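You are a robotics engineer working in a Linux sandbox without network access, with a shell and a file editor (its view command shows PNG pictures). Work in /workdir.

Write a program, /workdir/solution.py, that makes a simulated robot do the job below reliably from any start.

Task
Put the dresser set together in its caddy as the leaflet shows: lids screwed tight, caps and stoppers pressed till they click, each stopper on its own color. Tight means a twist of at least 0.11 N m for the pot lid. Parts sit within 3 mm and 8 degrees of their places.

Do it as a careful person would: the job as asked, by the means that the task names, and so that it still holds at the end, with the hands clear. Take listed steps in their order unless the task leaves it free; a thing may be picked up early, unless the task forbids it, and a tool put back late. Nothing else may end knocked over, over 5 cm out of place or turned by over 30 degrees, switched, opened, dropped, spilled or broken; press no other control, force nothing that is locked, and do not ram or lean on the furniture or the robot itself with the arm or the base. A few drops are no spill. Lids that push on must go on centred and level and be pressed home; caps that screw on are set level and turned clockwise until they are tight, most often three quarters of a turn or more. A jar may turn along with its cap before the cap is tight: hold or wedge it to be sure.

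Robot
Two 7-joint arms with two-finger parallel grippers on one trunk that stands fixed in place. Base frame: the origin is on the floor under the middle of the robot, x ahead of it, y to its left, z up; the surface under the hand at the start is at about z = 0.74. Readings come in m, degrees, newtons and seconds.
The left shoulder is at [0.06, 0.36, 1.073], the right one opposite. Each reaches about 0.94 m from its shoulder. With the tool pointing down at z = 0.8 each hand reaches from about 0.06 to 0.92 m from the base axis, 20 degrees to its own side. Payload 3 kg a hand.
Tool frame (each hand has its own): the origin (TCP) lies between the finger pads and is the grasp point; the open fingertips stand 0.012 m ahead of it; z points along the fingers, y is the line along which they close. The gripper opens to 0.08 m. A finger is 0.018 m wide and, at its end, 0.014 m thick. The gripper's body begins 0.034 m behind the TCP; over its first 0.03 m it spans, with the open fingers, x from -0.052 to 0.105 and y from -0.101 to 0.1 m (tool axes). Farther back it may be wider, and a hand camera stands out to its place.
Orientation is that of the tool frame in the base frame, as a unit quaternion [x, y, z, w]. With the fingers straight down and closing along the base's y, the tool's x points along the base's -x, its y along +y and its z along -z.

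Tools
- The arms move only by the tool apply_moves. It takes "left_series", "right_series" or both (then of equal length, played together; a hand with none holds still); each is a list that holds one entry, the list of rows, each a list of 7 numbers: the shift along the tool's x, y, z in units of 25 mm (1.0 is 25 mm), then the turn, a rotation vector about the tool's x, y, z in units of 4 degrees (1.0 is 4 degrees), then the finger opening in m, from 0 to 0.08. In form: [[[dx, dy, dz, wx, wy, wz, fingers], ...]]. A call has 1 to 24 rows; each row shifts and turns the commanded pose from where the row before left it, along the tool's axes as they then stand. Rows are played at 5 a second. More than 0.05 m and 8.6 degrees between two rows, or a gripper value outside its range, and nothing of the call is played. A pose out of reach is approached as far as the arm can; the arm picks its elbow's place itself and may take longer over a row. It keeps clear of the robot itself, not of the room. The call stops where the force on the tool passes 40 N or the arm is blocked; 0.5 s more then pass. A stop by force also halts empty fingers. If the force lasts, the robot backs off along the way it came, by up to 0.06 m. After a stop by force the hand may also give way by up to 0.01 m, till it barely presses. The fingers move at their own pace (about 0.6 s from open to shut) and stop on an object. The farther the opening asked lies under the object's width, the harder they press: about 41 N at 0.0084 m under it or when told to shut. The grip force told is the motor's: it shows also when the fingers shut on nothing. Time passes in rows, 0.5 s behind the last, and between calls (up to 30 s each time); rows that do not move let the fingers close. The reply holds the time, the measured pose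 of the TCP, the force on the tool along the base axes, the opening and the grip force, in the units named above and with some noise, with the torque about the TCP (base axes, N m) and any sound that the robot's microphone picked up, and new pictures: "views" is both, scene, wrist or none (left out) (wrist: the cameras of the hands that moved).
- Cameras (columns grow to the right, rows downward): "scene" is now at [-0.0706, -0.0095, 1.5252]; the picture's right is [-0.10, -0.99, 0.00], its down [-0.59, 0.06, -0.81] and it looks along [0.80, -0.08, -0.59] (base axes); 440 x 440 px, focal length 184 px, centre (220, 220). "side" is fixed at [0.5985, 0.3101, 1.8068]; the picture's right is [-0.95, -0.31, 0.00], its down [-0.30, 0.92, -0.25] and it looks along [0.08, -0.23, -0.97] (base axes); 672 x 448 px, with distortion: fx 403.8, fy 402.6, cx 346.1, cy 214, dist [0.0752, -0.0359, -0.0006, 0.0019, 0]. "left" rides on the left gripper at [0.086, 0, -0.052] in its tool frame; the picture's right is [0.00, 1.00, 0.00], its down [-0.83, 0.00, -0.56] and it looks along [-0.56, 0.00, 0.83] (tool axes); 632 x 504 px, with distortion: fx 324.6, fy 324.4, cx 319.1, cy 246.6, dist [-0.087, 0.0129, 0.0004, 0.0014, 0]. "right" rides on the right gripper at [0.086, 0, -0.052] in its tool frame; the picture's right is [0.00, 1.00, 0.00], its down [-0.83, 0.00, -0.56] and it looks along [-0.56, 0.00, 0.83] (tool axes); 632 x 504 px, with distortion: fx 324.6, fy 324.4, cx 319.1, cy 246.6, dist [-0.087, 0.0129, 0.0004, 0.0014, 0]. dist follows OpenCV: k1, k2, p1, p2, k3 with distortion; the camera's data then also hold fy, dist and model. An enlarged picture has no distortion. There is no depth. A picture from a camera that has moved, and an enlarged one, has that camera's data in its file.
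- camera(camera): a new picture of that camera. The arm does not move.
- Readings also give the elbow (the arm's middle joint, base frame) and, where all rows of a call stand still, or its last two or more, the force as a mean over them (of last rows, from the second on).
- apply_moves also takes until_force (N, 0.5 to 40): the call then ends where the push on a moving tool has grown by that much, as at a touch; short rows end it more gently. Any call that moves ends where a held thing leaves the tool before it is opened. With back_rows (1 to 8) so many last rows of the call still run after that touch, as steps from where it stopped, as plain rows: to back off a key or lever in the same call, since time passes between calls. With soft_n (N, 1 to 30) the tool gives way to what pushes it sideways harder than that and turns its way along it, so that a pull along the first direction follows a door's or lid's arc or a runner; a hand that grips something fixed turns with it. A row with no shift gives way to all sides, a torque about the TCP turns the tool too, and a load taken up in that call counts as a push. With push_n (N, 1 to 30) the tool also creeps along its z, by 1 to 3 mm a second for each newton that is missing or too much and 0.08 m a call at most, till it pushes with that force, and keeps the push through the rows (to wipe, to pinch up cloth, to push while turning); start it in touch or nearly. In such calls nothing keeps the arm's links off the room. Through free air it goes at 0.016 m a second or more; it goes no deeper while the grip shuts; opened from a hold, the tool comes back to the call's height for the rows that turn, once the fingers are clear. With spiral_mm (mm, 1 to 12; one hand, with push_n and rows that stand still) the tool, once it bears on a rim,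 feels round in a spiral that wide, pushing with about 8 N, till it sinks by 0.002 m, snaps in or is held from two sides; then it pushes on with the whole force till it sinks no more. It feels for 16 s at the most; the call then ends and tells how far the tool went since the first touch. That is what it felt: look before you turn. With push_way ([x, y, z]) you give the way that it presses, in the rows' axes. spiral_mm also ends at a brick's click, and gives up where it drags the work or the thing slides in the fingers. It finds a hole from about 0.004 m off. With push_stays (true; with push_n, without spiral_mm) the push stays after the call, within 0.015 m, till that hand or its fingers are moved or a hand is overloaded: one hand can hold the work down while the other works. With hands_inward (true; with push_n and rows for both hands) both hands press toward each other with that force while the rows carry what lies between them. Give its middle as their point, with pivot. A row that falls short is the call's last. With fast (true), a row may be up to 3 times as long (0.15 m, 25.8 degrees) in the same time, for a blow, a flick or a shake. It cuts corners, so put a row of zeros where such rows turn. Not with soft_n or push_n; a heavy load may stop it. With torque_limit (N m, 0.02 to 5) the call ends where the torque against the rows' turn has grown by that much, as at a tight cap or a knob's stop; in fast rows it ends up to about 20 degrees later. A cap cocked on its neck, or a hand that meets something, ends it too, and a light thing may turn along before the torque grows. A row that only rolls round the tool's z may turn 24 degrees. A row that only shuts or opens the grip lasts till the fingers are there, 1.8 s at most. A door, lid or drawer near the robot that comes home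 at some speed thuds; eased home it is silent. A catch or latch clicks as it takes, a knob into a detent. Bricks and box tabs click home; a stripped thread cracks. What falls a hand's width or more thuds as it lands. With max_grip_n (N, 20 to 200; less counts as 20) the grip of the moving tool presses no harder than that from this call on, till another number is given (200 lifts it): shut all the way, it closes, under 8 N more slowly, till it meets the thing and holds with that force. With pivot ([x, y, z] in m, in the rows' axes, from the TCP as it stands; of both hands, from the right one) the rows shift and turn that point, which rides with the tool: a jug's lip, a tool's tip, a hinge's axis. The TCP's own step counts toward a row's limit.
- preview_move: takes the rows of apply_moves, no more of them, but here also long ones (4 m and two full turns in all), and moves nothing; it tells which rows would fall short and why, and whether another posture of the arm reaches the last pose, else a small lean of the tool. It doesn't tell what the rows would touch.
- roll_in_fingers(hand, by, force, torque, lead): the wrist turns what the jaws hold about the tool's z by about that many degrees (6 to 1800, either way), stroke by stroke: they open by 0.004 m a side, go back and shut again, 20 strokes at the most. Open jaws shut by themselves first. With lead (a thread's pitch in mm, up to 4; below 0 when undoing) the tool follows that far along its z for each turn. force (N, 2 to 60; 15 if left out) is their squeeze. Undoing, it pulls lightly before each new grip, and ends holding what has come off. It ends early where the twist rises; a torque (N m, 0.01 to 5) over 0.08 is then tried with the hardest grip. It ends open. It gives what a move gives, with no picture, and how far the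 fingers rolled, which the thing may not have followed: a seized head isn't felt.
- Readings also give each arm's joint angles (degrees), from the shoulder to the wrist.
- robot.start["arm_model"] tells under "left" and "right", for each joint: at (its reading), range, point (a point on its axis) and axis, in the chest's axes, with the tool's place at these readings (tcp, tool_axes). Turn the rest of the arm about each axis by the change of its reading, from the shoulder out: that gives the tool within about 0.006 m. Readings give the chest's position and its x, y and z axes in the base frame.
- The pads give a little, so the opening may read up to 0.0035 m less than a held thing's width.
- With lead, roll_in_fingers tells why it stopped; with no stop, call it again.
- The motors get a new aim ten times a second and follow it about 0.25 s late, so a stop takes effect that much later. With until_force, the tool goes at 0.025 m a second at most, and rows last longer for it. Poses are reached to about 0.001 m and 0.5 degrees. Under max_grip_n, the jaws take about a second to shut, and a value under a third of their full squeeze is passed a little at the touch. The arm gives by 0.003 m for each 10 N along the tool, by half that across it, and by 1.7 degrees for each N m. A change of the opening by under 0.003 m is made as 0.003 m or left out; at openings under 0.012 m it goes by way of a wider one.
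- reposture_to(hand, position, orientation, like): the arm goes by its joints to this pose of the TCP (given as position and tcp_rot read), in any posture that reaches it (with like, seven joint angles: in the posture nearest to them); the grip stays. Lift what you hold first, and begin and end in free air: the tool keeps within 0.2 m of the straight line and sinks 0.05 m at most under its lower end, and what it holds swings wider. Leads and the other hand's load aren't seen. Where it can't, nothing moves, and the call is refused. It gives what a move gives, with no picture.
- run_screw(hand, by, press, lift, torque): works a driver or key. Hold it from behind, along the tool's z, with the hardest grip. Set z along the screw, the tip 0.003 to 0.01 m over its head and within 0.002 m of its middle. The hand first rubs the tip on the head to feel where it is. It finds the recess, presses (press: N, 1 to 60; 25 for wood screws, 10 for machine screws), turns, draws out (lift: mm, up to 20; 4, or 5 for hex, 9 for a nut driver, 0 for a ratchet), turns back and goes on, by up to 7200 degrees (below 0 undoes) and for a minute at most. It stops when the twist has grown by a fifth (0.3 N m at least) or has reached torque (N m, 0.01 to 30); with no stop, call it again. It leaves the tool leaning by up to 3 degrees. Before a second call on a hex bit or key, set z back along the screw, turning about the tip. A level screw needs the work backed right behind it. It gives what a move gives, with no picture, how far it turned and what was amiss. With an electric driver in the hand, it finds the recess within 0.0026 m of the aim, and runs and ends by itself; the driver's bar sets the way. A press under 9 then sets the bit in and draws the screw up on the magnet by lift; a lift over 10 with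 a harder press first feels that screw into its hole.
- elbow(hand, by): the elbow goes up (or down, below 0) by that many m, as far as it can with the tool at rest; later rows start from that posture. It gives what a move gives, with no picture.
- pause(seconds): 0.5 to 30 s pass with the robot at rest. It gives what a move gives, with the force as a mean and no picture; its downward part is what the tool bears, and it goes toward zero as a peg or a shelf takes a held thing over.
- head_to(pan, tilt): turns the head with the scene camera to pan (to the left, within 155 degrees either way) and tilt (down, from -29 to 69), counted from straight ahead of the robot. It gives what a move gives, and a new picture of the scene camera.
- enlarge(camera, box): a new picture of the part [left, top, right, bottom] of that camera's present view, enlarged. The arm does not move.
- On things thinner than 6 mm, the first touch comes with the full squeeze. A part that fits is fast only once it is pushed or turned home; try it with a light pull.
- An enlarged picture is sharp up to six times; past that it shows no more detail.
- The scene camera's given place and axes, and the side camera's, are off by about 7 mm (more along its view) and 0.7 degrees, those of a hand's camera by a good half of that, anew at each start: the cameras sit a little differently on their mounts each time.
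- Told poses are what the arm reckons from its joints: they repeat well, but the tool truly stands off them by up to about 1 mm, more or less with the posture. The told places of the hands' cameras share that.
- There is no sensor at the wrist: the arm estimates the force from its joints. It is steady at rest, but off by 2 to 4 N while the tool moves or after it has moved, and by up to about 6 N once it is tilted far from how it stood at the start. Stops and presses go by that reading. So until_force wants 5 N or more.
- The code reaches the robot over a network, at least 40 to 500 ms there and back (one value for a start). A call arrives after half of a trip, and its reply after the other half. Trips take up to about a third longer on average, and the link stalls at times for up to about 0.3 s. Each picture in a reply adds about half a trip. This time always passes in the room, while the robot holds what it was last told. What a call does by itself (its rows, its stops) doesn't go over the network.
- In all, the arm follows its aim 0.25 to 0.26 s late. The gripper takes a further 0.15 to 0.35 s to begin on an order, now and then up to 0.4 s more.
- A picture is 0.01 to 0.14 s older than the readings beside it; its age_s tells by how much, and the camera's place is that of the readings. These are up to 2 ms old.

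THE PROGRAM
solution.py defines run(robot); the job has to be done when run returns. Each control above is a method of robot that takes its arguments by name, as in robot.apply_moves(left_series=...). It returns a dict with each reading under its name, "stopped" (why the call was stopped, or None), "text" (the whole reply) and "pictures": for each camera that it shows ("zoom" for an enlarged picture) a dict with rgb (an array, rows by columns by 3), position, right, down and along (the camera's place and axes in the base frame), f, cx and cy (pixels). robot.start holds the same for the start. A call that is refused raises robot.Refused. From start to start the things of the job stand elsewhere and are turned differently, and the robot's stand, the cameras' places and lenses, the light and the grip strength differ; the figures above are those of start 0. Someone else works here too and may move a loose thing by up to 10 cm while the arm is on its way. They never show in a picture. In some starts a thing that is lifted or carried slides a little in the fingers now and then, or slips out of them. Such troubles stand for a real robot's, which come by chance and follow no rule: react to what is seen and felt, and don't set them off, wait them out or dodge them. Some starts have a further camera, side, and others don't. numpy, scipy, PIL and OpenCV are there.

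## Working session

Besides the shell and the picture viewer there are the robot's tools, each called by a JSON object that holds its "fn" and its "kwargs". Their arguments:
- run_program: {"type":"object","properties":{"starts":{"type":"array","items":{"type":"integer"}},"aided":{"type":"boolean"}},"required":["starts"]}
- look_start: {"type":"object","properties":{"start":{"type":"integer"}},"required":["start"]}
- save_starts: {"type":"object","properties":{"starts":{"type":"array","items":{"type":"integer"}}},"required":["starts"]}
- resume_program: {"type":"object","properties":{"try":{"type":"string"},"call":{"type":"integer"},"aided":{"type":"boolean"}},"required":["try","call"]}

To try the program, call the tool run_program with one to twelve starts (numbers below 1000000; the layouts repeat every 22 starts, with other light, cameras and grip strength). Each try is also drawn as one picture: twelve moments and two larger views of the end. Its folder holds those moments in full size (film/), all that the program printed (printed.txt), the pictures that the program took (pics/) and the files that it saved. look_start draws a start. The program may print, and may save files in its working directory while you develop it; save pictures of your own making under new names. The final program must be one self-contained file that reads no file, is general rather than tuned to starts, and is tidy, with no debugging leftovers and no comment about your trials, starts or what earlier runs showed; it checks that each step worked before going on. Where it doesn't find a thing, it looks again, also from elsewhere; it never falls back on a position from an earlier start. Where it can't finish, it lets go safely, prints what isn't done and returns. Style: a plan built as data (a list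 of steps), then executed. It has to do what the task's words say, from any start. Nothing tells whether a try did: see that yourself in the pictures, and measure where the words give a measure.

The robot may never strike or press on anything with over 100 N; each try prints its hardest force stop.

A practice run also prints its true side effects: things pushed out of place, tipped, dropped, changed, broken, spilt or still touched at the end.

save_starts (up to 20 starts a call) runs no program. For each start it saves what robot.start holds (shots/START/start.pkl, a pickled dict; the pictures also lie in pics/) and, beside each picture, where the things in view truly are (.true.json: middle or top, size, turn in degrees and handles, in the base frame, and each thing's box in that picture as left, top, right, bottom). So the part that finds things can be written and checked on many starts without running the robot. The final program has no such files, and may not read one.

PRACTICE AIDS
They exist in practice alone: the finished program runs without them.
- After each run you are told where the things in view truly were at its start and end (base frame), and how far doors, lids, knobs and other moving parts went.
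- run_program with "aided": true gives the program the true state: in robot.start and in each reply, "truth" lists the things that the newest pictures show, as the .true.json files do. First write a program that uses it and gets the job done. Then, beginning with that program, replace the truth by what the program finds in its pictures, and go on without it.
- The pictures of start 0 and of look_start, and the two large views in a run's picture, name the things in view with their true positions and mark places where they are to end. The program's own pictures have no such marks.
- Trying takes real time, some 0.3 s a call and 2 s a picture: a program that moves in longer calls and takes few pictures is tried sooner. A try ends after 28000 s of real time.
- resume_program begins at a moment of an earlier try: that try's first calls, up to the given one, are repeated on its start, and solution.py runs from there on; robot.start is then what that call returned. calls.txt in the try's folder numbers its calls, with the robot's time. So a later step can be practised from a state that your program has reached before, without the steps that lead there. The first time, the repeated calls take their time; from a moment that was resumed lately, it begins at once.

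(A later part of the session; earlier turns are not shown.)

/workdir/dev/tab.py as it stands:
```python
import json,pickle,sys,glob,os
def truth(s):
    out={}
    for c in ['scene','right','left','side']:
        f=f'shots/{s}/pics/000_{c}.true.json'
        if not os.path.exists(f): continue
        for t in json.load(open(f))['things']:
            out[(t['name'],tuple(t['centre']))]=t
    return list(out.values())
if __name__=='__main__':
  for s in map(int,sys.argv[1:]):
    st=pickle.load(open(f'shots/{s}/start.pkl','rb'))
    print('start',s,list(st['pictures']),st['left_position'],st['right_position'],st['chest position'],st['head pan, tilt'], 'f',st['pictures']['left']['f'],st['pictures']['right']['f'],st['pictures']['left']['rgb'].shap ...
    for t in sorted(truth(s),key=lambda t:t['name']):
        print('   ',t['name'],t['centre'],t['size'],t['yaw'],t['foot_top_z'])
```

```bash
cd /workdir && cat src/30_vision.py src/35_fitting.py; cat dev/hooks.py dev/x2.py dev/sum.py
```

```text
# ------------------------------------------------------------------- vision


class View:
    """One picture of a hand's camera (its axes: x right, y down, z along the view)."""

    def __init__(self, picture, tool, mount, fingers, grey=None):
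        self.rgb = picture["rgb"]
        self.tool, self.pose, self.fingers = tool, tool @ mount, fingers
        self.focal = np.array([picture["f"], picture.get("fy", picture["f"])])
        self.centre = np.array([picture["cx"], picture["cy"]]) - 0.5
        self.dist = np.array(picture.get("dist", np.zeros(5)), float)
        self.size = np.array(self.rgb.shape[1::-1])
        self.grey = self.table_colour() if grey is None else grey
        self.paint = functools.cache(self.likeness)

    def table_colour(self):
        """The commonest colour at the table's level round the middle of the view."""
        middle = self.on_plane([self.centre], TABLE)[0]
        points = middle + grid(np.linspace(-0.2, 0.2, 25), np.linspace(-0.3, 0.3, 35), [0])
        colours = self.sample(self.rgb, self.pixels(points[self.unscreened(points)])).astype(np.float32) + 1
        tint = np.ptp(np.log(colours), axis=1)
        return np.median(colours[tint < np.percentile(tint, 25) + 0.1], axis=0)

    def hues(self):
        """Log brightness, red/green and blue/green against the table."""
        rgb = (cv2.GaussianBlur(self.rgb.astype(np.float32), (0, 0), 1.2) + 1) / self.grey
        return np.log(np.dstack([rgb.mean(2), rgb[..., 0] / rgb[..., 1], rgb[..., 2] / rgb[..., 1]]))

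    def likeness(self, paint):
        """How well each pixel matches a paint, from 0 to 1."""
        middle, spread = np.array(PAINTS[paint], np.float32)
        return 1 / (1 + (((self.hues - middle) / spread) ** 2).sum(2) ** 3)

    def slopes(self):
        """The picture's edges as (xx, xy, yy) products of its gradient."""
        level = 64 / np.sqrt(self.tones[..., :1] + 0.03)
        gx, gy = (level * cv2.Sobel(self.tones, -1, *way) / 8 for way in ((1, 0), (0, 1)))
        return np.dstack([(gx * gx).sum(2), (gx * gy).sum(2), (gy * gy).sum(2)])

    def tones(self):
        """Smoothed brightness and two colour contrasts, in linear light so that blur doesn't move an edge."""
        mix = np.array([[0.33, 0.34, 0.33], [1.0, -1.0, 0.0], [0.45, 0.45, -0.9]], np.float32)
        return cv2.GaussianBlur((self.rgb.astype(np.float32) / 128) ** 2 @ mix.T, (0, 0), 0.9)

    def pixels(self, points):
        local = carry(inverse(self.pose), points)
        x, y = np.moveaxis(local[..., :2] / np.maximum(local[..., 2:], 1e-3), -1, 0)
        k1, k2, p1, p2, _ = self.dist
        r2 = np.minimum(x * x + y * y, 3.0)
        grow = 1 + k1 * r2 + k2 * r2 * r2
        bent = (x * grow + 2 * p1 * x * y + p2 * (r2 + 2 * x * x), y * grow + p1 * (r2 + 2 * y * y) + 2 * p2 * x * y)
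        return np.stack(bent, -1) * self.focal + self.centre

    def on_plane(self, pixels, z):
        """Where the rays of these pixels meet the level z."""
        matrix = np.array([[self.focal[0], 0, self.centre[0]], [0, self.focal[1], self.centre[1]], [0, 0, 1]])
        flat = cv2.undistortPoints(np.array(pixels, float).reshape(-1, 1, 2), matrix, self.dist)[:, 0]
        rays = np.c_[flat, np.ones(len(flat))] @ self.pose[:3, :3].T
        return self.pose[:3, 3] + rays * ((z - self.pose[2, 3]) / np.minimum(rays[:, 2:], -1e-3))

    def shows(self, pixels, border=3):
        return ((pixels > border) & (pixels < self.size - 1 - border)).all(-1)

    def scale(self, point):
        """Pixels a metre at this point."""
        return self.focal[0] / max(carry(inverse(self.pose), point)[2], 0.03)

    def sample(self, image, pixels):
        where = pixels.reshape(len(pixels), -1, 2).astype(np.float32)
        values = cv2.remap(image, where, None, cv2.INTER_LINEAR, borderMode=cv2.BORDER_REPLICATE)
        return values.reshape(pixels.shape[:-1] + image.shape[2:])

    def unscreened(self, points, others=()):
        """Which points are in the picture and hidden neither by the fingers nor by others: (shape, pose)."""
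        free = self.shows(self.pixels(points))
        for shape, pose in [(self.fingers, self.tool), *others]:
            back = inverse(pose)
            free[free] = ~shape.hides(carry(back, points[free]), carry(back, self.pose[:3, 3]), 1.0 * MM)
        return free


class Outline:
    """The edges that a shape at a pose should show in a view."""

    def __init__(self, view, shape, pose, others=(), samples=60):
        self.view = view
        scale = view.scale(carry(pose, shape.middle))
        spacing = max(2.0 / scale, shape.size / samples)
        points, tangents = shape.outline(carry(inverse(pose), view.pose[:3, 3]), spacing)
        self.total = len(points)
        free = view.unscreened(carry(pose, points), others)
        self.local = points[free]
        self.points = carry(pose, self.local)
        self.pixels = view.pixels(self.points)
        self.along = unit(view.pixels(self.points + 1e-4 * tangents[free] @ pose[:3, :3].T) - self.pixels)
        self.across = self.along[:, ::-1] * [1, -1]
        moves = (view.pixels(self.points[:, None] + 1e-5 * np.eye(3)) - self.pixels[:, None]) / 1e-5
        self.gain = np.einsum("nkp,np->nk", moves, self.across)

    def __len__(self):
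        return len(self.points)

    def motion(self, pivot):
        """Pixels that each edge moves across itself for a shift and a turn about pivot."""
        return np.hstack([self.gain, np.cross(self.points - pivot, self.gain)])

    def contrast(self, reach):
        """Edge strength across the outline, in half-pixel steps from -reach to reach."""
        steps = np.arange(-2 * reach - 1, 2 * reach + 2) / 2
        spots = (self.pixels[:, None, None] + steps[None, :, None, None] * self.across[:, None, None]
                 + np.array([-1.5, 0, 1.5])[None, None, :, None] * self.along[:, None, None])
        tones = self.view.sample(self.view.tones, spots).mean(2)
        level = np.sqrt(tones[..., 0].mean(1, keepdims=True) + 0.03)
        return 64 * np.linalg.norm(tones[:, 2:] - tones[:, :-2], axis=-1) / level

    def matches(self, reach):
        """Offset (pixels) of the likeliest edge from each point, and a weight for it."""
        whole = int(math.ceil(reach)) + 1
        strength = self.contrast(whole)
        before, here, after = strength[:, :-2], strength[:, 1:-1], strength[:, 2:]
        steps = np.arange(-2 * whole + 1, 2 * whole) / 2
        merit = np.where((here >= before) & (here > after), here, 0) * np.exp(-(steps / reach) ** 2)
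        rows, best = np.arange(len(merit)), merit.argmax(1)
        a, b, c = before[rows, best], here[rows, best], after[rows, best]
        offset = steps[best] + 0.25 * np.clip((a - c) / np.minimum(a - 2 * b + c, -1e-6), -2, 2)
        return offset, np.where(merit[rows, best] > 0, np.clip((b - 1.2) / 3.0, 0, 1), 0)
# ------------------------------------------------------------------ fitting


@dataclass
class Fit:
    """A fitted pose, with the shares of its outline that are in view and that lie on edges,
    and of its body that has the right colour."""
    pose: np.ndarray
    seen: float = 0.0
    edges: float = 0.0
    paint: float = 0.0

    @property
    def merit(self):
        return self.edges + 0.5 * self.paint if self.seen > 0.12 else 0.0

    @property
    def good(self):
        return self.merit > 0 and self.edges > 0.62 - 0.2 * self.paint


def slack(shifts, turns, axes=np.eye(3)):
    """Columns: the usual error of a pose along (mm) and about (degrees) each of the axes."""
    return np.kron(np.eye(2), axes) * np.r_[np.multiply(shifts, MM), np.radians(turns)]


def robust_step(rows, offsets, weights, taken, width):
    """Gauss-Newton step for unknowns of unit spread, of which `taken` is used up; far edges count little."""
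    step = np.zeros(rows.shape[1])
    for scale in (2 * width, width, width):
        trust = weights / (1 + ((offsets - rows @ step) / scale) ** 2) ** 2
        step = np.linalg.solve(rows.T * trust @ rows + np.eye(len(step)), rows.T @ (trust * offsets) - taken)
    return step


def paint_at(view, kind, pose, others, shifts=np.zeros((1, 3))):
    points = carry(pose, kind.shape.heart)
    points = points[view.unscreened(points, others)]
    if len(points) < 5:
        return np.zeros(len(shifts))
    return view.sample(view.paint(kind.paint), view.pixels(points + shifts[:, None])).mean(1)


def search(view, kind, poses, shifts, others):
    """Of all these poses, each moved by all these shifts, the one that suits the picture best."""
    best, top = poses[0], -np.inf
    for pose in poses:
        outline = Outline(view, kind.shape, pose, others, samples=25)
        if len(outline) < 8:
            continue
        xx, xy, yy = np.moveaxis(view.sample(view.slopes, view.pixels(outline.points + shifts[:, None])), -1, 0)
        nx, ny = outline.across.T
        across = np.sqrt(np.abs(xx * nx * nx + 2 * xy * nx * ny + yy * ny * ny))
        along = np.sqrt(np.abs(xx + yy - across * across))
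        score = ((across - along) / (across + along + 3)).mean(1) + 0.5 * paint_at(view, kind, pose, others, shifts)
        if score.max() > top:
            best, top = shifted(pose, shifts[score.argmax()]), score.max()
    return best


def refine(view, kind, guess, freedom, others=(), reach=5.0):
    """Fits the outline to the picture's edges, from a guess that is within `reach` pixels."""
    pose, pivot, taken = guess, carry(guess, kind.shape.middle), np.zeros(freedom.shape[1])
    for pixels in np.geomspace(reach, 1.8, 4):
        outline = Outline(view, kind.shape, pose, others)
        if len(outline) < 12:
            return Fit(guess)
        offsets, weights = outline.matches(pixels)
        rows = outline.motion(pivot) @ freedom
        step = robust_step(rows, offsets, weights, taken, 0.45 * pixels)
        taken += step
        pose = nudged(guess, freedom @ taken, pivot)
    tolerance = 0.8 + 0.15 * MM * view.scale(pivot)
    edges = np.mean((np.abs(offsets - rows @ step) < tolerance) & (weights > 0.1))
    return Fit(pose, len(outline) / outline.total, edges, paint_at(view, kind, pose, others)[0])


def spun(pose, degrees, pivot=None):
    """The pose turned about the upright through pivot."""
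    return nudged(pose, np.r_[0, 0, 0, 0, 0, math.radians(degrees)], pose[:3, 3] if pivot is None else pivot)


def fit_resting(view, kind, guess, others, shift, yaw, lift=0.0):
    """Fits a thing that rests on a level face, within `shift` m and `yaw` degrees of the guess;
    `lift` is how uncertain (mm) that face's height is."""
    pivot = carry(guess, kind.shape.middle)
    step = max(2.0 / view.scale(pivot), shift / 10)
    if kind.period == 0 and abs(guess[2, 2]) > 0.999:
        yaw = 0
    ticks = np.linspace(-shift, shift, 1 + 2 * math.ceil(shift / step))
    yaws = np.linspace(-yaw, yaw, 1 + 2 * math.ceil(yaw / math.degrees(3 * step / kind.shape.size)))
    levels = np.array([-1.5, 0, 1.5] if lift > 3 else [0]) * lift * MM
    pose = search(view, kind, [spun(guess, a, pivot) for a in yaws], grid(ticks, ticks, levels), others)
    freedom = slack((5, 5, lift), (0, 0, 8 if yaw else 0))
    return refine(view, kind, pose, freedom, others, max(4.0, 1.5 * step * view.scale(pivot)))


def fit_held(view, kind, grip):
    """Fits a thing between the fingers. One picture tells its depth poorly, so it is taken to sit
    as it was gripped, or else to have slid along its own axis, unless neither suits the picture."""
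    guess, axes = view.tool @ grip, view.tool[:3, :3]
    firm = slack((0.2, 0.3, 3), (0.3, 0.3, 0.3), np.c_[np.cross(axes[:, 1], guess[:3, 2]), axes[:, 1], guess[:3, 2]])
    fit = refine(view, kind, guess, firm, reach=6.0)
    if fit.edges < 0.7:
        slides = np.arange(-24, 12, 0.5)[:, None] * MM * guess[:3, 2]
        fit = max(fit, refine(view, kind, search(view, kind, [guess], slides, ()), firm), key=lambda each: each.merit)
    if not fit.good:
        swings = [nudged(guess, np.r_[0, 0, 0, axes[:, 1] * math.radians(a)], view.tool[:3, 3])
                  for a in range(-24, 25, 4)]
        slides = grid(np.arange(-14, 15), [0], np.arange(-16, 25)) * MM @ axes.T
        fit = refine(view, kind, search(view, kind, swings, slides, ()), slack((3, 0.3, 3), (0.3, 3, 0.3), axes))
    return fit


def spots(view, kind, attitude, middle, radius, others, count):
    """The places within radius of middle whose colour best suggests the thing, lying as in attitude."""
    body = carry(attitude, kind.shape.solids[0].skin(kind.shape.size / 12))
    centre = (body.min(0) + body.max(0)) / 2
    cell = np.ptp(body, axis=0)[:2].max() / 18
    ticks = np.arange(-radius - 14 * cell, radius + 14 * cell, cell)
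    points = grid(middle[0] + ticks, middle[1] + ticks, [centre[2]]).reshape(len(ticks), len(ticks), 3)
    pixels = view.pixels(points)
    shown = view.shows(pixels).astype(np.float32)
    plan = view.sample(view.paint(kind.paint), pixels) * shown
    gap = 1 + round(0.3 * np.ptp(body[:, 2]) / cell)
    yaws = np.arange(0, 180, 7.5) if np.ptp(np.ptp(body, axis=0)[:2]) > 2 * cell else [0.0]
    scores = []
    for yaw in yaws:
        inside = np.zeros((2 * (16 + gap) + 1,) * 2, np.uint8)
        corners = ((body - centre) @ turn("z", yaw).T)[:, 1::-1] / cell + 16 + gap
        cv2.fillConvexPoly(inside, cv2.convexHull(np.round(corners).astype(np.int32)), 1)
        ring = cv2.dilate(inside, None, iterations=gap + 2) - cv2.dilate(inside, None, iterations=gap)
        inner, outer = (cv2.filter2D(plan, -1, k / k.sum())
                        / np.maximum(cv2.filter2D(shown, -1, k / k.sum()), 0.7) for k in (inside, ring))
        scores.append(inner - outer)
    score = np.max(scores, 0) * (np.linalg.norm(points[..., :2] - middle[:2], axis=-1) < radius)
    peaks = np.argwhere((score == cv2.dilate(score, np.ones((9, 9)))) & (score > 0.18))
    peaks = peaks[view.unscreened(points[tuple(peaks.T)], others)]
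    peaks = sorted(map(tuple, peaks), key=lambda at: -score[at])[:count]
    return [spun(shifted(attitude, points[at] - centre), yaws[np.argmax(scores, 0)[at]], points[at]) for at in peaks]


def find(view, kind, attitude, middle, radius, others=(), count=4, lift=0.0):
    """Good fits of the thing, lying as in attitude, within radius of middle; the best first."""
    fits = []
    for guess in spots(view, kind, attitude, middle, radius, others, count):
        pivot = carry(guess, kind.shape.middle)
        if kind.shape.size > 0.15:
            sweep, turns = 8, range(0, kind.period, 180)
        else:
            sweep, turns = 45, range(0, kind.period or 90, 90) if abs(attitude[2, 2]) > 0.999 else (0, 90, 180, 270)
        tries = [fit_resting(view, kind, spun(guess, a, pivot), others, 14 * MM, sweep, lift) for a in turns]
        fits.append(max(tries, key=lambda fit: fit.merit))
    return sorted((fit for fit in fits if fit.edges > 0.6 and fit.seen > 0.45 and fit.paint > 0.25),
                  key=lambda fit: -fit.merit)


def find_leaflet(views, caddy):
    """The leaflet's front sheet somewhere behind the caddy: white within its borders and not round them."""
    inside = np.vstack([grid((-195, 195), [0], range(15, 300, 40)), grid(range(-195, 200, 30), [0], (10, 30))]) * MM
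    around = np.vstack([grid((-230, 230), [0], range(15, 300, 40)), grid(range(-195, 200, 30), [0], (-12, -30))]) * MM
    shifts = caddy[:3, 3] + grid(np.arange(0.06, 0.36, 0.008), np.arange(-0.3, 0.3, 0.012), [0])
    whites = [cv2.GaussianBlur(view.paint("white"), (0, 0), 2.5) for view in views]
    best, top = None, 0.15
    for yaw in range(-130, -49, 3):
        rotation, score = turn("z", yaw) @ LEAFLET_LEAN, 0
        for (view, white), (points, sign) in itertools.product(zip(views, whites), ((inside, 1), (around, -1))):
            pixels = view.pixels(points @ rotation.T + shifts[:, None])
            score += sign * (view.sample(white, pixels) * view.shows(pixels)).mean(1) / len(views)
        if score.max() > top:
            best, top = frame(shifts[score.argmax()], rotation), score.max()
    return best


CELL = 0.004
CELLS = grid(np.arange(100, 250), np.arange(-150, 150), [TABLE / CELL]).reshape(150, 300, 3) * CELL


def bare_table(view, caddy):
    """For each of CELLS, how far round it the view shows even table that reaches up to the caddy."""
    pixels = view.pixels(CELLS)
    hues = cv2.GaussianBlur(view.sample(view.hues, pixels), (0, 0), 1.0)
    even = view.shows(pixels) & (np.hypot(*np.gradient(hues[..., 0])) < 0.018)
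    even &= (np.abs(hues) < (0.5, 0.08, 0.08)).all(-1)
    room = CELL * cv2.distanceTransform(np.pad(even, 1).astype(np.uint8), cv2.DIST_L2, 5)[1:-1, 1:-1]
    patches = cv2.connectedComponents((room > 0.014).astype(np.uint8))[1]
    beside = CADDY.shape.distance(carry(inverse(caddy), CELLS)) < 0.06
    return room * np.isin(patches, patches[beside & (patches > 0)])

# ======================= development hooks =======================
import pickle as _pk, time as _time
np.set_printoptions(suppress=True,precision=2,linewidth=200)
_LOG=open('log.txt','w',buffering=1); say=print
def log(*a): say(*a,file=_LOG)
_N={'view':0,'call':0,'verbose':False}
def _desc(p): return f"({p[0,3]*1e3:.1f},{p[1,3]*1e3:.1f},{p[2,3]*1e3:.1f}|{yaw_of(p):.1f},{lean_of(p):.1f})"
def _fd(f): return f"seen {f.seen:.2f} edges {f.edges:.2f} paint {f.paint:.2f}"
_view=Hand.view
def _v(self):
    v=_view(self); _N['view']+=1; v.n=_N['view']
    pic=dict(self.reply['pictures'][self.side]); cv2.imwrite(f"v{v.n:03d}.png",pic.pop('rgb')[:,:,::-1])
    b=_N.get('bench')
    state={n:(t.pose, getattr(t.base,'name',None) or getattr(t.base,'side',None),t.lost) for n,t in b.things.items() if t.local is not None} if b else None
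    _pk.dump(dict(pic=pic,tool=v.tool,mount=self.mount,opening=self.opening,grey=v.grey,side=self.side,truth=self.reply.get('truth'),state=state,bare=b.bare.astype(np.float16) if b.missing() else None),open(f"v{v.n:03d}.pkl",'wb'))
    log(f"    view {v.n} {self.side} call {_N['call']} t={self.reply['time']} tool {_desc(self.pose)}")
    return v
Hand.view=_v
_note=Hand.note
def _n(self,reply):
    r=_note(self,reply); _N['call']+= 'arm_model' not in reply; _N['t']=reply['time']
    ex=[l for l in reply['text'].split('\n') if l and not l.startswith(('time','left_','right_','chest','head pan','stops so far','pictures','It is shown')) and 'joints allow' not in l] if 'arm_model' not in reply else []
    if ex or _N.get('verbose'): log(f"    [{_N['call']}] t={reply['time']} {self.side} {_desc(self.pose)} F{self.force} T{self.torque*10}e-1 g{self.opening*1e3:.1f}/{reply[self.side+'_grasp_force']} j7 {self.roll}",[e.replace("the force on the tool changed by as much as was asked; the commanded pose now lies on the row's line, as far along as the tool got","UF")[:330] for e in ex])
    return r
Hand.note=_n
_binit=Bench.__init__
def _bi(self,robot):
    _binit(self,robot); _N['bench']=self
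Bench.__init__=_bi
_cal=Hand.calibrate
def _c(self,views,poses):
    r=_cal(self,views,poses); d=inverse(self.told_mount)@self.mount
    log('  calibrated',self.side,len(views),'views; mount',(self.mount-self.told_mount)[:3,3]*1e3,np.degrees(rotation_between(self.told_mount,self.mount)),'bias',round(self.bias[2]*1e3,2),'err',round(r[1],2),'caddy',_desc(r[0]))
    return r
Hand.calibrate=_c
_mi=Mishap.__init__
def _m(self,*a):
    log('  MISHAP',f"[{_N['call']}] v{_N['view']}",*a); _mi(self,*a)
Mishap.__init__=_m
def _dump(b):
    for n,t in b.things.items(): log('   ',n,_desc(t.pose) if t.local is not None else None,'LOST' if t.lost else '')
_follow=Bench.follow
def _f(self,view,thing,*a,**k):
    p=thing.pose; _N['fit']=None
    try: return _follow(self,view,thing,*a,**k)
    finally: log(f"      follow {thing.name}",f"d={(thing.pose-p)[:3,3]*1e3} -> {_desc(thing.pose)} {_fd(_N['fit'])}" if _N['fit'] else 'unseen')
Bench.follow=_f
_rf=refine
def refine(*a,**k):
    _N['fit']=_rf(*a,**k); return _N['fit']
_ho=Bench.check_seat
def _h(self,view,thing):
    base=thing.base
    try: return _ho(self,view,thing)
    finally: log(f"  HEIGHT {thing.name} {_desc(inverse(base.pose)@_N['fit'].pose)} {_fd(_N['fit'])}" if _N['fit'] else '  HEIGHT none')
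Bench.check_seat=_h
_ts=Bench.take_stock
def _t(self,view):
    m=self.missing(); t0=_time.process_time(); _ts(self,view)
    log(f"  STOCK v{view.n} {_time.process_time()-t0:.1f}s",[f"{t.name}{_desc(t.pose)}" for t in m if not t.lost and t.base is not self.board],'missing',[t.name for t in self.missing()])
Bench.take_stock=_t
_fh=fit_held
def fit_held(view,kind,grip):
    tool=view.tool; f=_fh(view,kind,grip); g=inverse(tool)@f.pose; d=(carry(g,kind.shape.middle)-carry(grip,kind.shape.middle))*1e3; r=np.degrees(rotation_between(grip,g))
    log(f"      held d={d} rot={r} -> {_desc(f.pose)} {_fd(f)}",'SLID' if np.abs(d).max()>3 or np.abs(r).max()>4 else ''); return f
_pr=plan_route
def plan_route(bench,thing,target):
    t0=_time.process_time(); r,last=_pr(bench,thing,target)
    log(f"  ROUTE {thing.name} {r.hand.side} cost {r.cost:.1f} h {r.grasp.tool[2,3]*1e3:.0f} w {r.grasp.width*1e3:.1f} pick {_desc(thing.pose@r.grasp.tool)} place {_desc(r.goal@r.grasp.tool)} last {last} {_time.process_time()-t0:.1f}s"); return r,last
_hv=Handler.hover
def _hov(self,*a,**k):
    _N['target']=_hv(self,*a,**k); _N['thing']=a[0]; return _N['target']
Handler.hover=_hov
_mv=Hand.move
def _mov(self,*a,**k):
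    r=_mv(self,*a,**k)
    if _N.get('target') is not None:
        t=_N['thing']; log(f"  LOWERED {t.name} d={(t.pose-_N['target'])[:3,3]*1e3} F={self.force}",'touch' if r else 'NO TOUCH'); _N['target']=None
    return r
Hand.move=_mov
def _wrap(name):
    f=getattr(Job,name)
    def g(self,part,*a):
        _N['verbose']=True; log(f"===== {name} {part.name} [{_N['call']}] t={_N['t']}"); return f(self,part,*a)
    setattr(Job,name,g)
for _x in ('set','screw','press'): _wrap(_x)
_run=run
def run(robot):
    try: _run(robot)
    finally: log('END',_N['call'],'calls',_N['view'],'views t',_N.get('t')); _dump(_N['bench'])
_push=Hand.push
def _p(self,force):
    if force<35 and self.clicks<2: return
    _push(self,force)
Hand.push=_p
import sys,glob,re,os
for d in sorted(sum((glob.glob(f'/workdir/runs/{a}*') for a in sys.argv[1:]),[])):
    if not os.path.exists(d+'/log.txt'): continue
    L=open(d+'/log.txt').read().split('\n'); print('##',os.path.basename(d),open(d+'/printed.txt').read().strip().replace('\n','; ')[:200])
    snaps=[];rolls=[];step='';lean=[]
    for l in L:
        if l.startswith('====='): step=l[6:].split(' [')[0]
        if 'MISHAP' in l or 'SLID' in l: print('  ',step,'|',l.strip()[:150])
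        if 'heard' in l:
            if 'snap' in l: snaps.append(step[0]+re.search(r'F\[.*?(-?[\d.]+) *\]',l).group(1))
            else: print('  ',step,'|',l.strip()[:12],l[l.index('heard'):][:80])
        if 'fingers rolled' in l: rolls.append(re.search(r'rolled: (-?\d+)',l).group(1)+('t' if 'rose' in l else '?' if 'stopped' in l else ''))
        if 'ROUTE' in l and 'last False' in l: lean.append(step[4:])
        if l.startswith('END'): print('  ',l,'snaps',*snaps,'rolls',*rolls,'relays',lean)
```

```bash
cd /workdir && cat dev/lib.py dev/t_plan.py dev/show.py; ls runs; ls runs/013* | head -30; ls shots | head -50
```

```text
import pickle, glob, sys, time, os, json
for f in sorted(glob.glob('/workdir/src/*.py')): exec(compile(open(f).read(),f,'exec'))
np.set_printoptions(suppress=True,precision=2,linewidth=200)
def loadview(run,n):
    d=pickle.load(open(f'/workdir/runs/{run}/v{n:03d}.pkl','rb')); pic=dict(d['pic'],rgb=cv2.imread(f'/workdir/runs/{run}/v{n:03d}.png')[:,:,::-1].copy())
    v=View(pic,d['tool'],d['mount'],fingers_at(round(d['opening']/MM)),d['grey']); v.d=d; return v
def desc(p): return f"({p[0,3]*1e3:.1f},{p[1,3]*1e3:.1f},{p[2,3]*1e3:.1f}|{yaw_of(p):.1f},{lean_of(p):.1f})"
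def fdesc(f): return f"{desc(f.pose)} seen {f.seen:.2f} edges {f.edges:.2f} paint {f.paint:.2f}"
def overlay(v,items,zoom=4,size=300,others=(),at=None):
    c=v.pixels(carry(items[0][1],items[0][0].middle) if at is None else at); o=c-size/2/zoom
    M=np.array([[zoom,0,-o[0]*zoom],[0,zoom,-o[1]*zoom]]); im=cv2.warpAffine(v.rgb[:,:,::-1],M,(size,size),flags=cv2.INTER_CUBIC)
    for sh,P in items:
        ol=Outline(v,sh,P,others)
        if not len(ol): continue
        off,w=ol.matches(1.8)
        for p,a,b in zip(ol.pixels,off,w):
            q=(p-o)*zoom; cv2.circle(im,(int(round(q[0])),int(round(q[1]))),1,(0,255,0) if abs(a)<1 and b>.1 else (0,0,255),-1)
    return im
def sheet(ims,cols,out='/workdir/view/a.png'):
    ims=ims+[ims[0]*0]*(-len(ims)%cols); cv2.imwrite(out,np.vstack([np.hstack(ims[i:i+cols]) for i in range(0,len(ims),cols)]))
exec(open('/workdir/dev/lib.py').read())
sys.path.insert(0,'dev')
from tab import truth
def tname(t):
    k={'cream pot':'pot','dresser caddy':'caddy','lipstick cap':'cap','open lipstick':'lipstick','pot lid':'lid','stopper board':'board','bottle stopper':'stopper'}.get(t['name'])
    return k or {0.038:'pink bottle',0.042:'blue bottle',0.05:'green bottle'}.get(t['size'][0])
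class R: pass
def make(s):
    r=R(); r.start=pickle.load(open(f'shots/{s}/start.pkl','rb')); b=Bench(r)
    T=truth(s)+(truth(s+22) if s<18 else [])
    P={}
    for t in T: P.setdefault(tname(t),{})[tuple(np.round(t['centre'][:2],2))]=upright(*t['centre'][:2],TABLE,t['yaw'])
    for k,v in P.items():
        L=sorted(v.values(),key=lambda p:-p[1,3])
        if k in b.things: b.things[k].put(L[0],None)
        if k in('pot','lid'):
            b.things['left '+k].put(L[0],None); b.things['right '+k].put(L[-1],None)
    if b.board.local is None:
        L=sorted(P['stopper'].values(),key=lambda p:-p[1,3]); b.board.put(L[0]@frame((.05,.03,0)),None)
    for n,p in BOARD_PLACES.items(): b.things[n].put(b.board.pose@frame(np.multiply(p,MM)),b.board)
    for h in b.hands:
        v=h.view()
        if abs(h.pose[1,3])<.45: b.bare=np.maximum(b.bare,bare_table(v,b.caddy.pose))
    lf=find_leaflet([h.view() for h in b.hands if abs(h.pose[1,3])<.45],b.caddy.pose)
    if lf is not None: b.things['leaflet'].put(lf,None)
    return b
SEQ=[(f'{s} pot','caddy',(*POCKETS[f'{s} pot'][:2],11)) for s in('left','right')]+[(f'{s} lid',f'{s} pot',(0,0,31)) for s in('left','right')]+[(f'{c} bottle','caddy',(*POCKETS[c][:2],11)) for c in('green','blue','pink')]+[(f'{c} stopper',f'{c} bottle',(0,0,60)) for c in('green','blue','pink')]+[(f'{s} lipstick','caddy',(*POCKETS[f'{s} lipstick'][:2],11)) for s in('left','right')]+[(f'{s} cap',f'{s} lipstick',(0,0,28)) for s in('left','right')]
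if __name__=='__main__':
  ims=[]
  for s in map(int,sys.argv[1:]):
    b=make(s); t0=time.time(); out=[]
    im=cv2.cvtColor(np.clip(b.bare*5000,0,200).astype(np.uint8),cv2.COLOR_GRAY2BGR)
    for t in b.known():
        q=carry(t.pose,t.shape.skin); q=q[q[:,2]<.82]; ij=np.round((q[:,:2]-CELLS[0,0,:2])/CELL).astype(int); ij=ij[((ij>=0)&(ij<(150,300))).all(1)]; im[ij[:,0],ij[:,1]]=(0,140,255)
    for n,base,pl in SEQ:
        t=b.things[n]; txt=''
        if t.local is None: out.append(n+' unknown'); continue
        tg=b.things[base].pose@frame(np.multiply(pl,MM))
        for leg in range(4):
            try: r,last=plan_route(b,t,tg)
            except Mishap as e: txt+=' FAIL'; break
            tl=180-lean_of(r.grasp.tool); sp=min(r.hand.linkage.posture(p@r.grasp.tool)[1] for p in(t.pose,r.goal))
            gp=min(b.room(t).hand_gaps(r.hand,p@r.grasp.tool,r.grasp.width+SPARE_OPENING).min() for p in(t.pose,r.goal))
            txt+=f" {r.hand.side[0].upper()}{tl:.0f}{'n' if r.grasp.tool[2,3]>.06 else ''}={r.cost:.0f}"+(f"s{sp*1e3:.0f}" if sp<.015 else '')+(f"g{gp*1e3:.0f}" if gp<.003 else '')
            t.put(r.goal,None); r.hand.roll=r.hand.linkage.posture(r.goal@r.grasp.tool)[3]
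            if last: break
            ij=np.round((r.goal[:2,3]-CELLS[0,0,:2])/CELL).astype(int); cv2.circle(im,(int(ij[1]),int(ij[0])),3,(0,0,255),-1)
        t.put(r.goal if 'FAIL' not in txt else tg,b.things[base]); out.append(n[0]+n.split()[1][:3]+txt)
    print(s,f'{time.time()-t0:.0f}s','|'.join(out)); im=im[::-1,::-1].copy(); cv2.putText(im,str(s),(3,14),0,.5,(0,255,0)); ims.append(im)
  sheet(ims,4,f'view/plan{sys.argv[1]}.png')
exec(open('/workdir/dev/lib.py').read())
# usage: show.py run  n:name[,name] ...   overlays the state saved with the NEXT view if name ends with +
KINDS={'caddy':CADDY,'board':BOARD,'pot':POT,'lid':LID,'lipstick':LIPSTICK,'cap':CAP}
def kind_of(n): return KINDS.get(n.split()[-1]) or (BOTTLES if 'bottle' in n else STOPPERS)[n.split()[0]]
if __name__=='__main__':
    run=sys.argv[1]; ims=[]; zoom=float(os.environ.get('Z',3))
    for a in sys.argv[2:]:
        n,names=a.split(':'); v=loadview(run,int(n)); st=v.d['state']
        items=[(kind_of(x).shape,st[x][0]) for x in names.split(',')]
        if os.environ.get('G'): v.rgb=(255*(v.rgb/255.)**float(os.environ['G'])).astype(np.uint8)
        if os.environ.get('RAW'): im=overlay(v,[],zoom,400,at=carry(items[0][1],items[0][0].middle))
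        else: im=overlay(v,items,zoom,400)
        cv2.putText(im,a,(3,14),0,.5,(0,255,255)); ims.append(im)
    sheet(ims,min(3,len(ims)))
003_start0
004_start0
005_start0
006_start0
007_start1
007_start6
008_start6
009_start6
010_start6
011_start6
012_start0
012_start1
012_start2
012_start3
012_start4
012_start5
013_start1
013_start10
013_start2
013_start7
013_start8
013_start9
runs/013_start1:
calls.txt
film
film.png
log.txt
pics
printed.txt
solution.py
v001.pkl
v001.png
v002.pkl
v002.png
v003.pkl
v003.png
v004.pkl
v004.png
v005.pkl
v005.png
v006.pkl
v006.png
v007.pkl
v007.png
v008.pkl
v008.png
v009.pkl
v009.png
v010.pkl
v010.png
v011.pkl
v011.png
0
1
10
11
12
13
14
15
16
17
18
19
2
20
21
22
23
24
25
26
27
28
29
3
30
31
32
33
34
35
36
37
38
39
4
5
6
7
8
9
```

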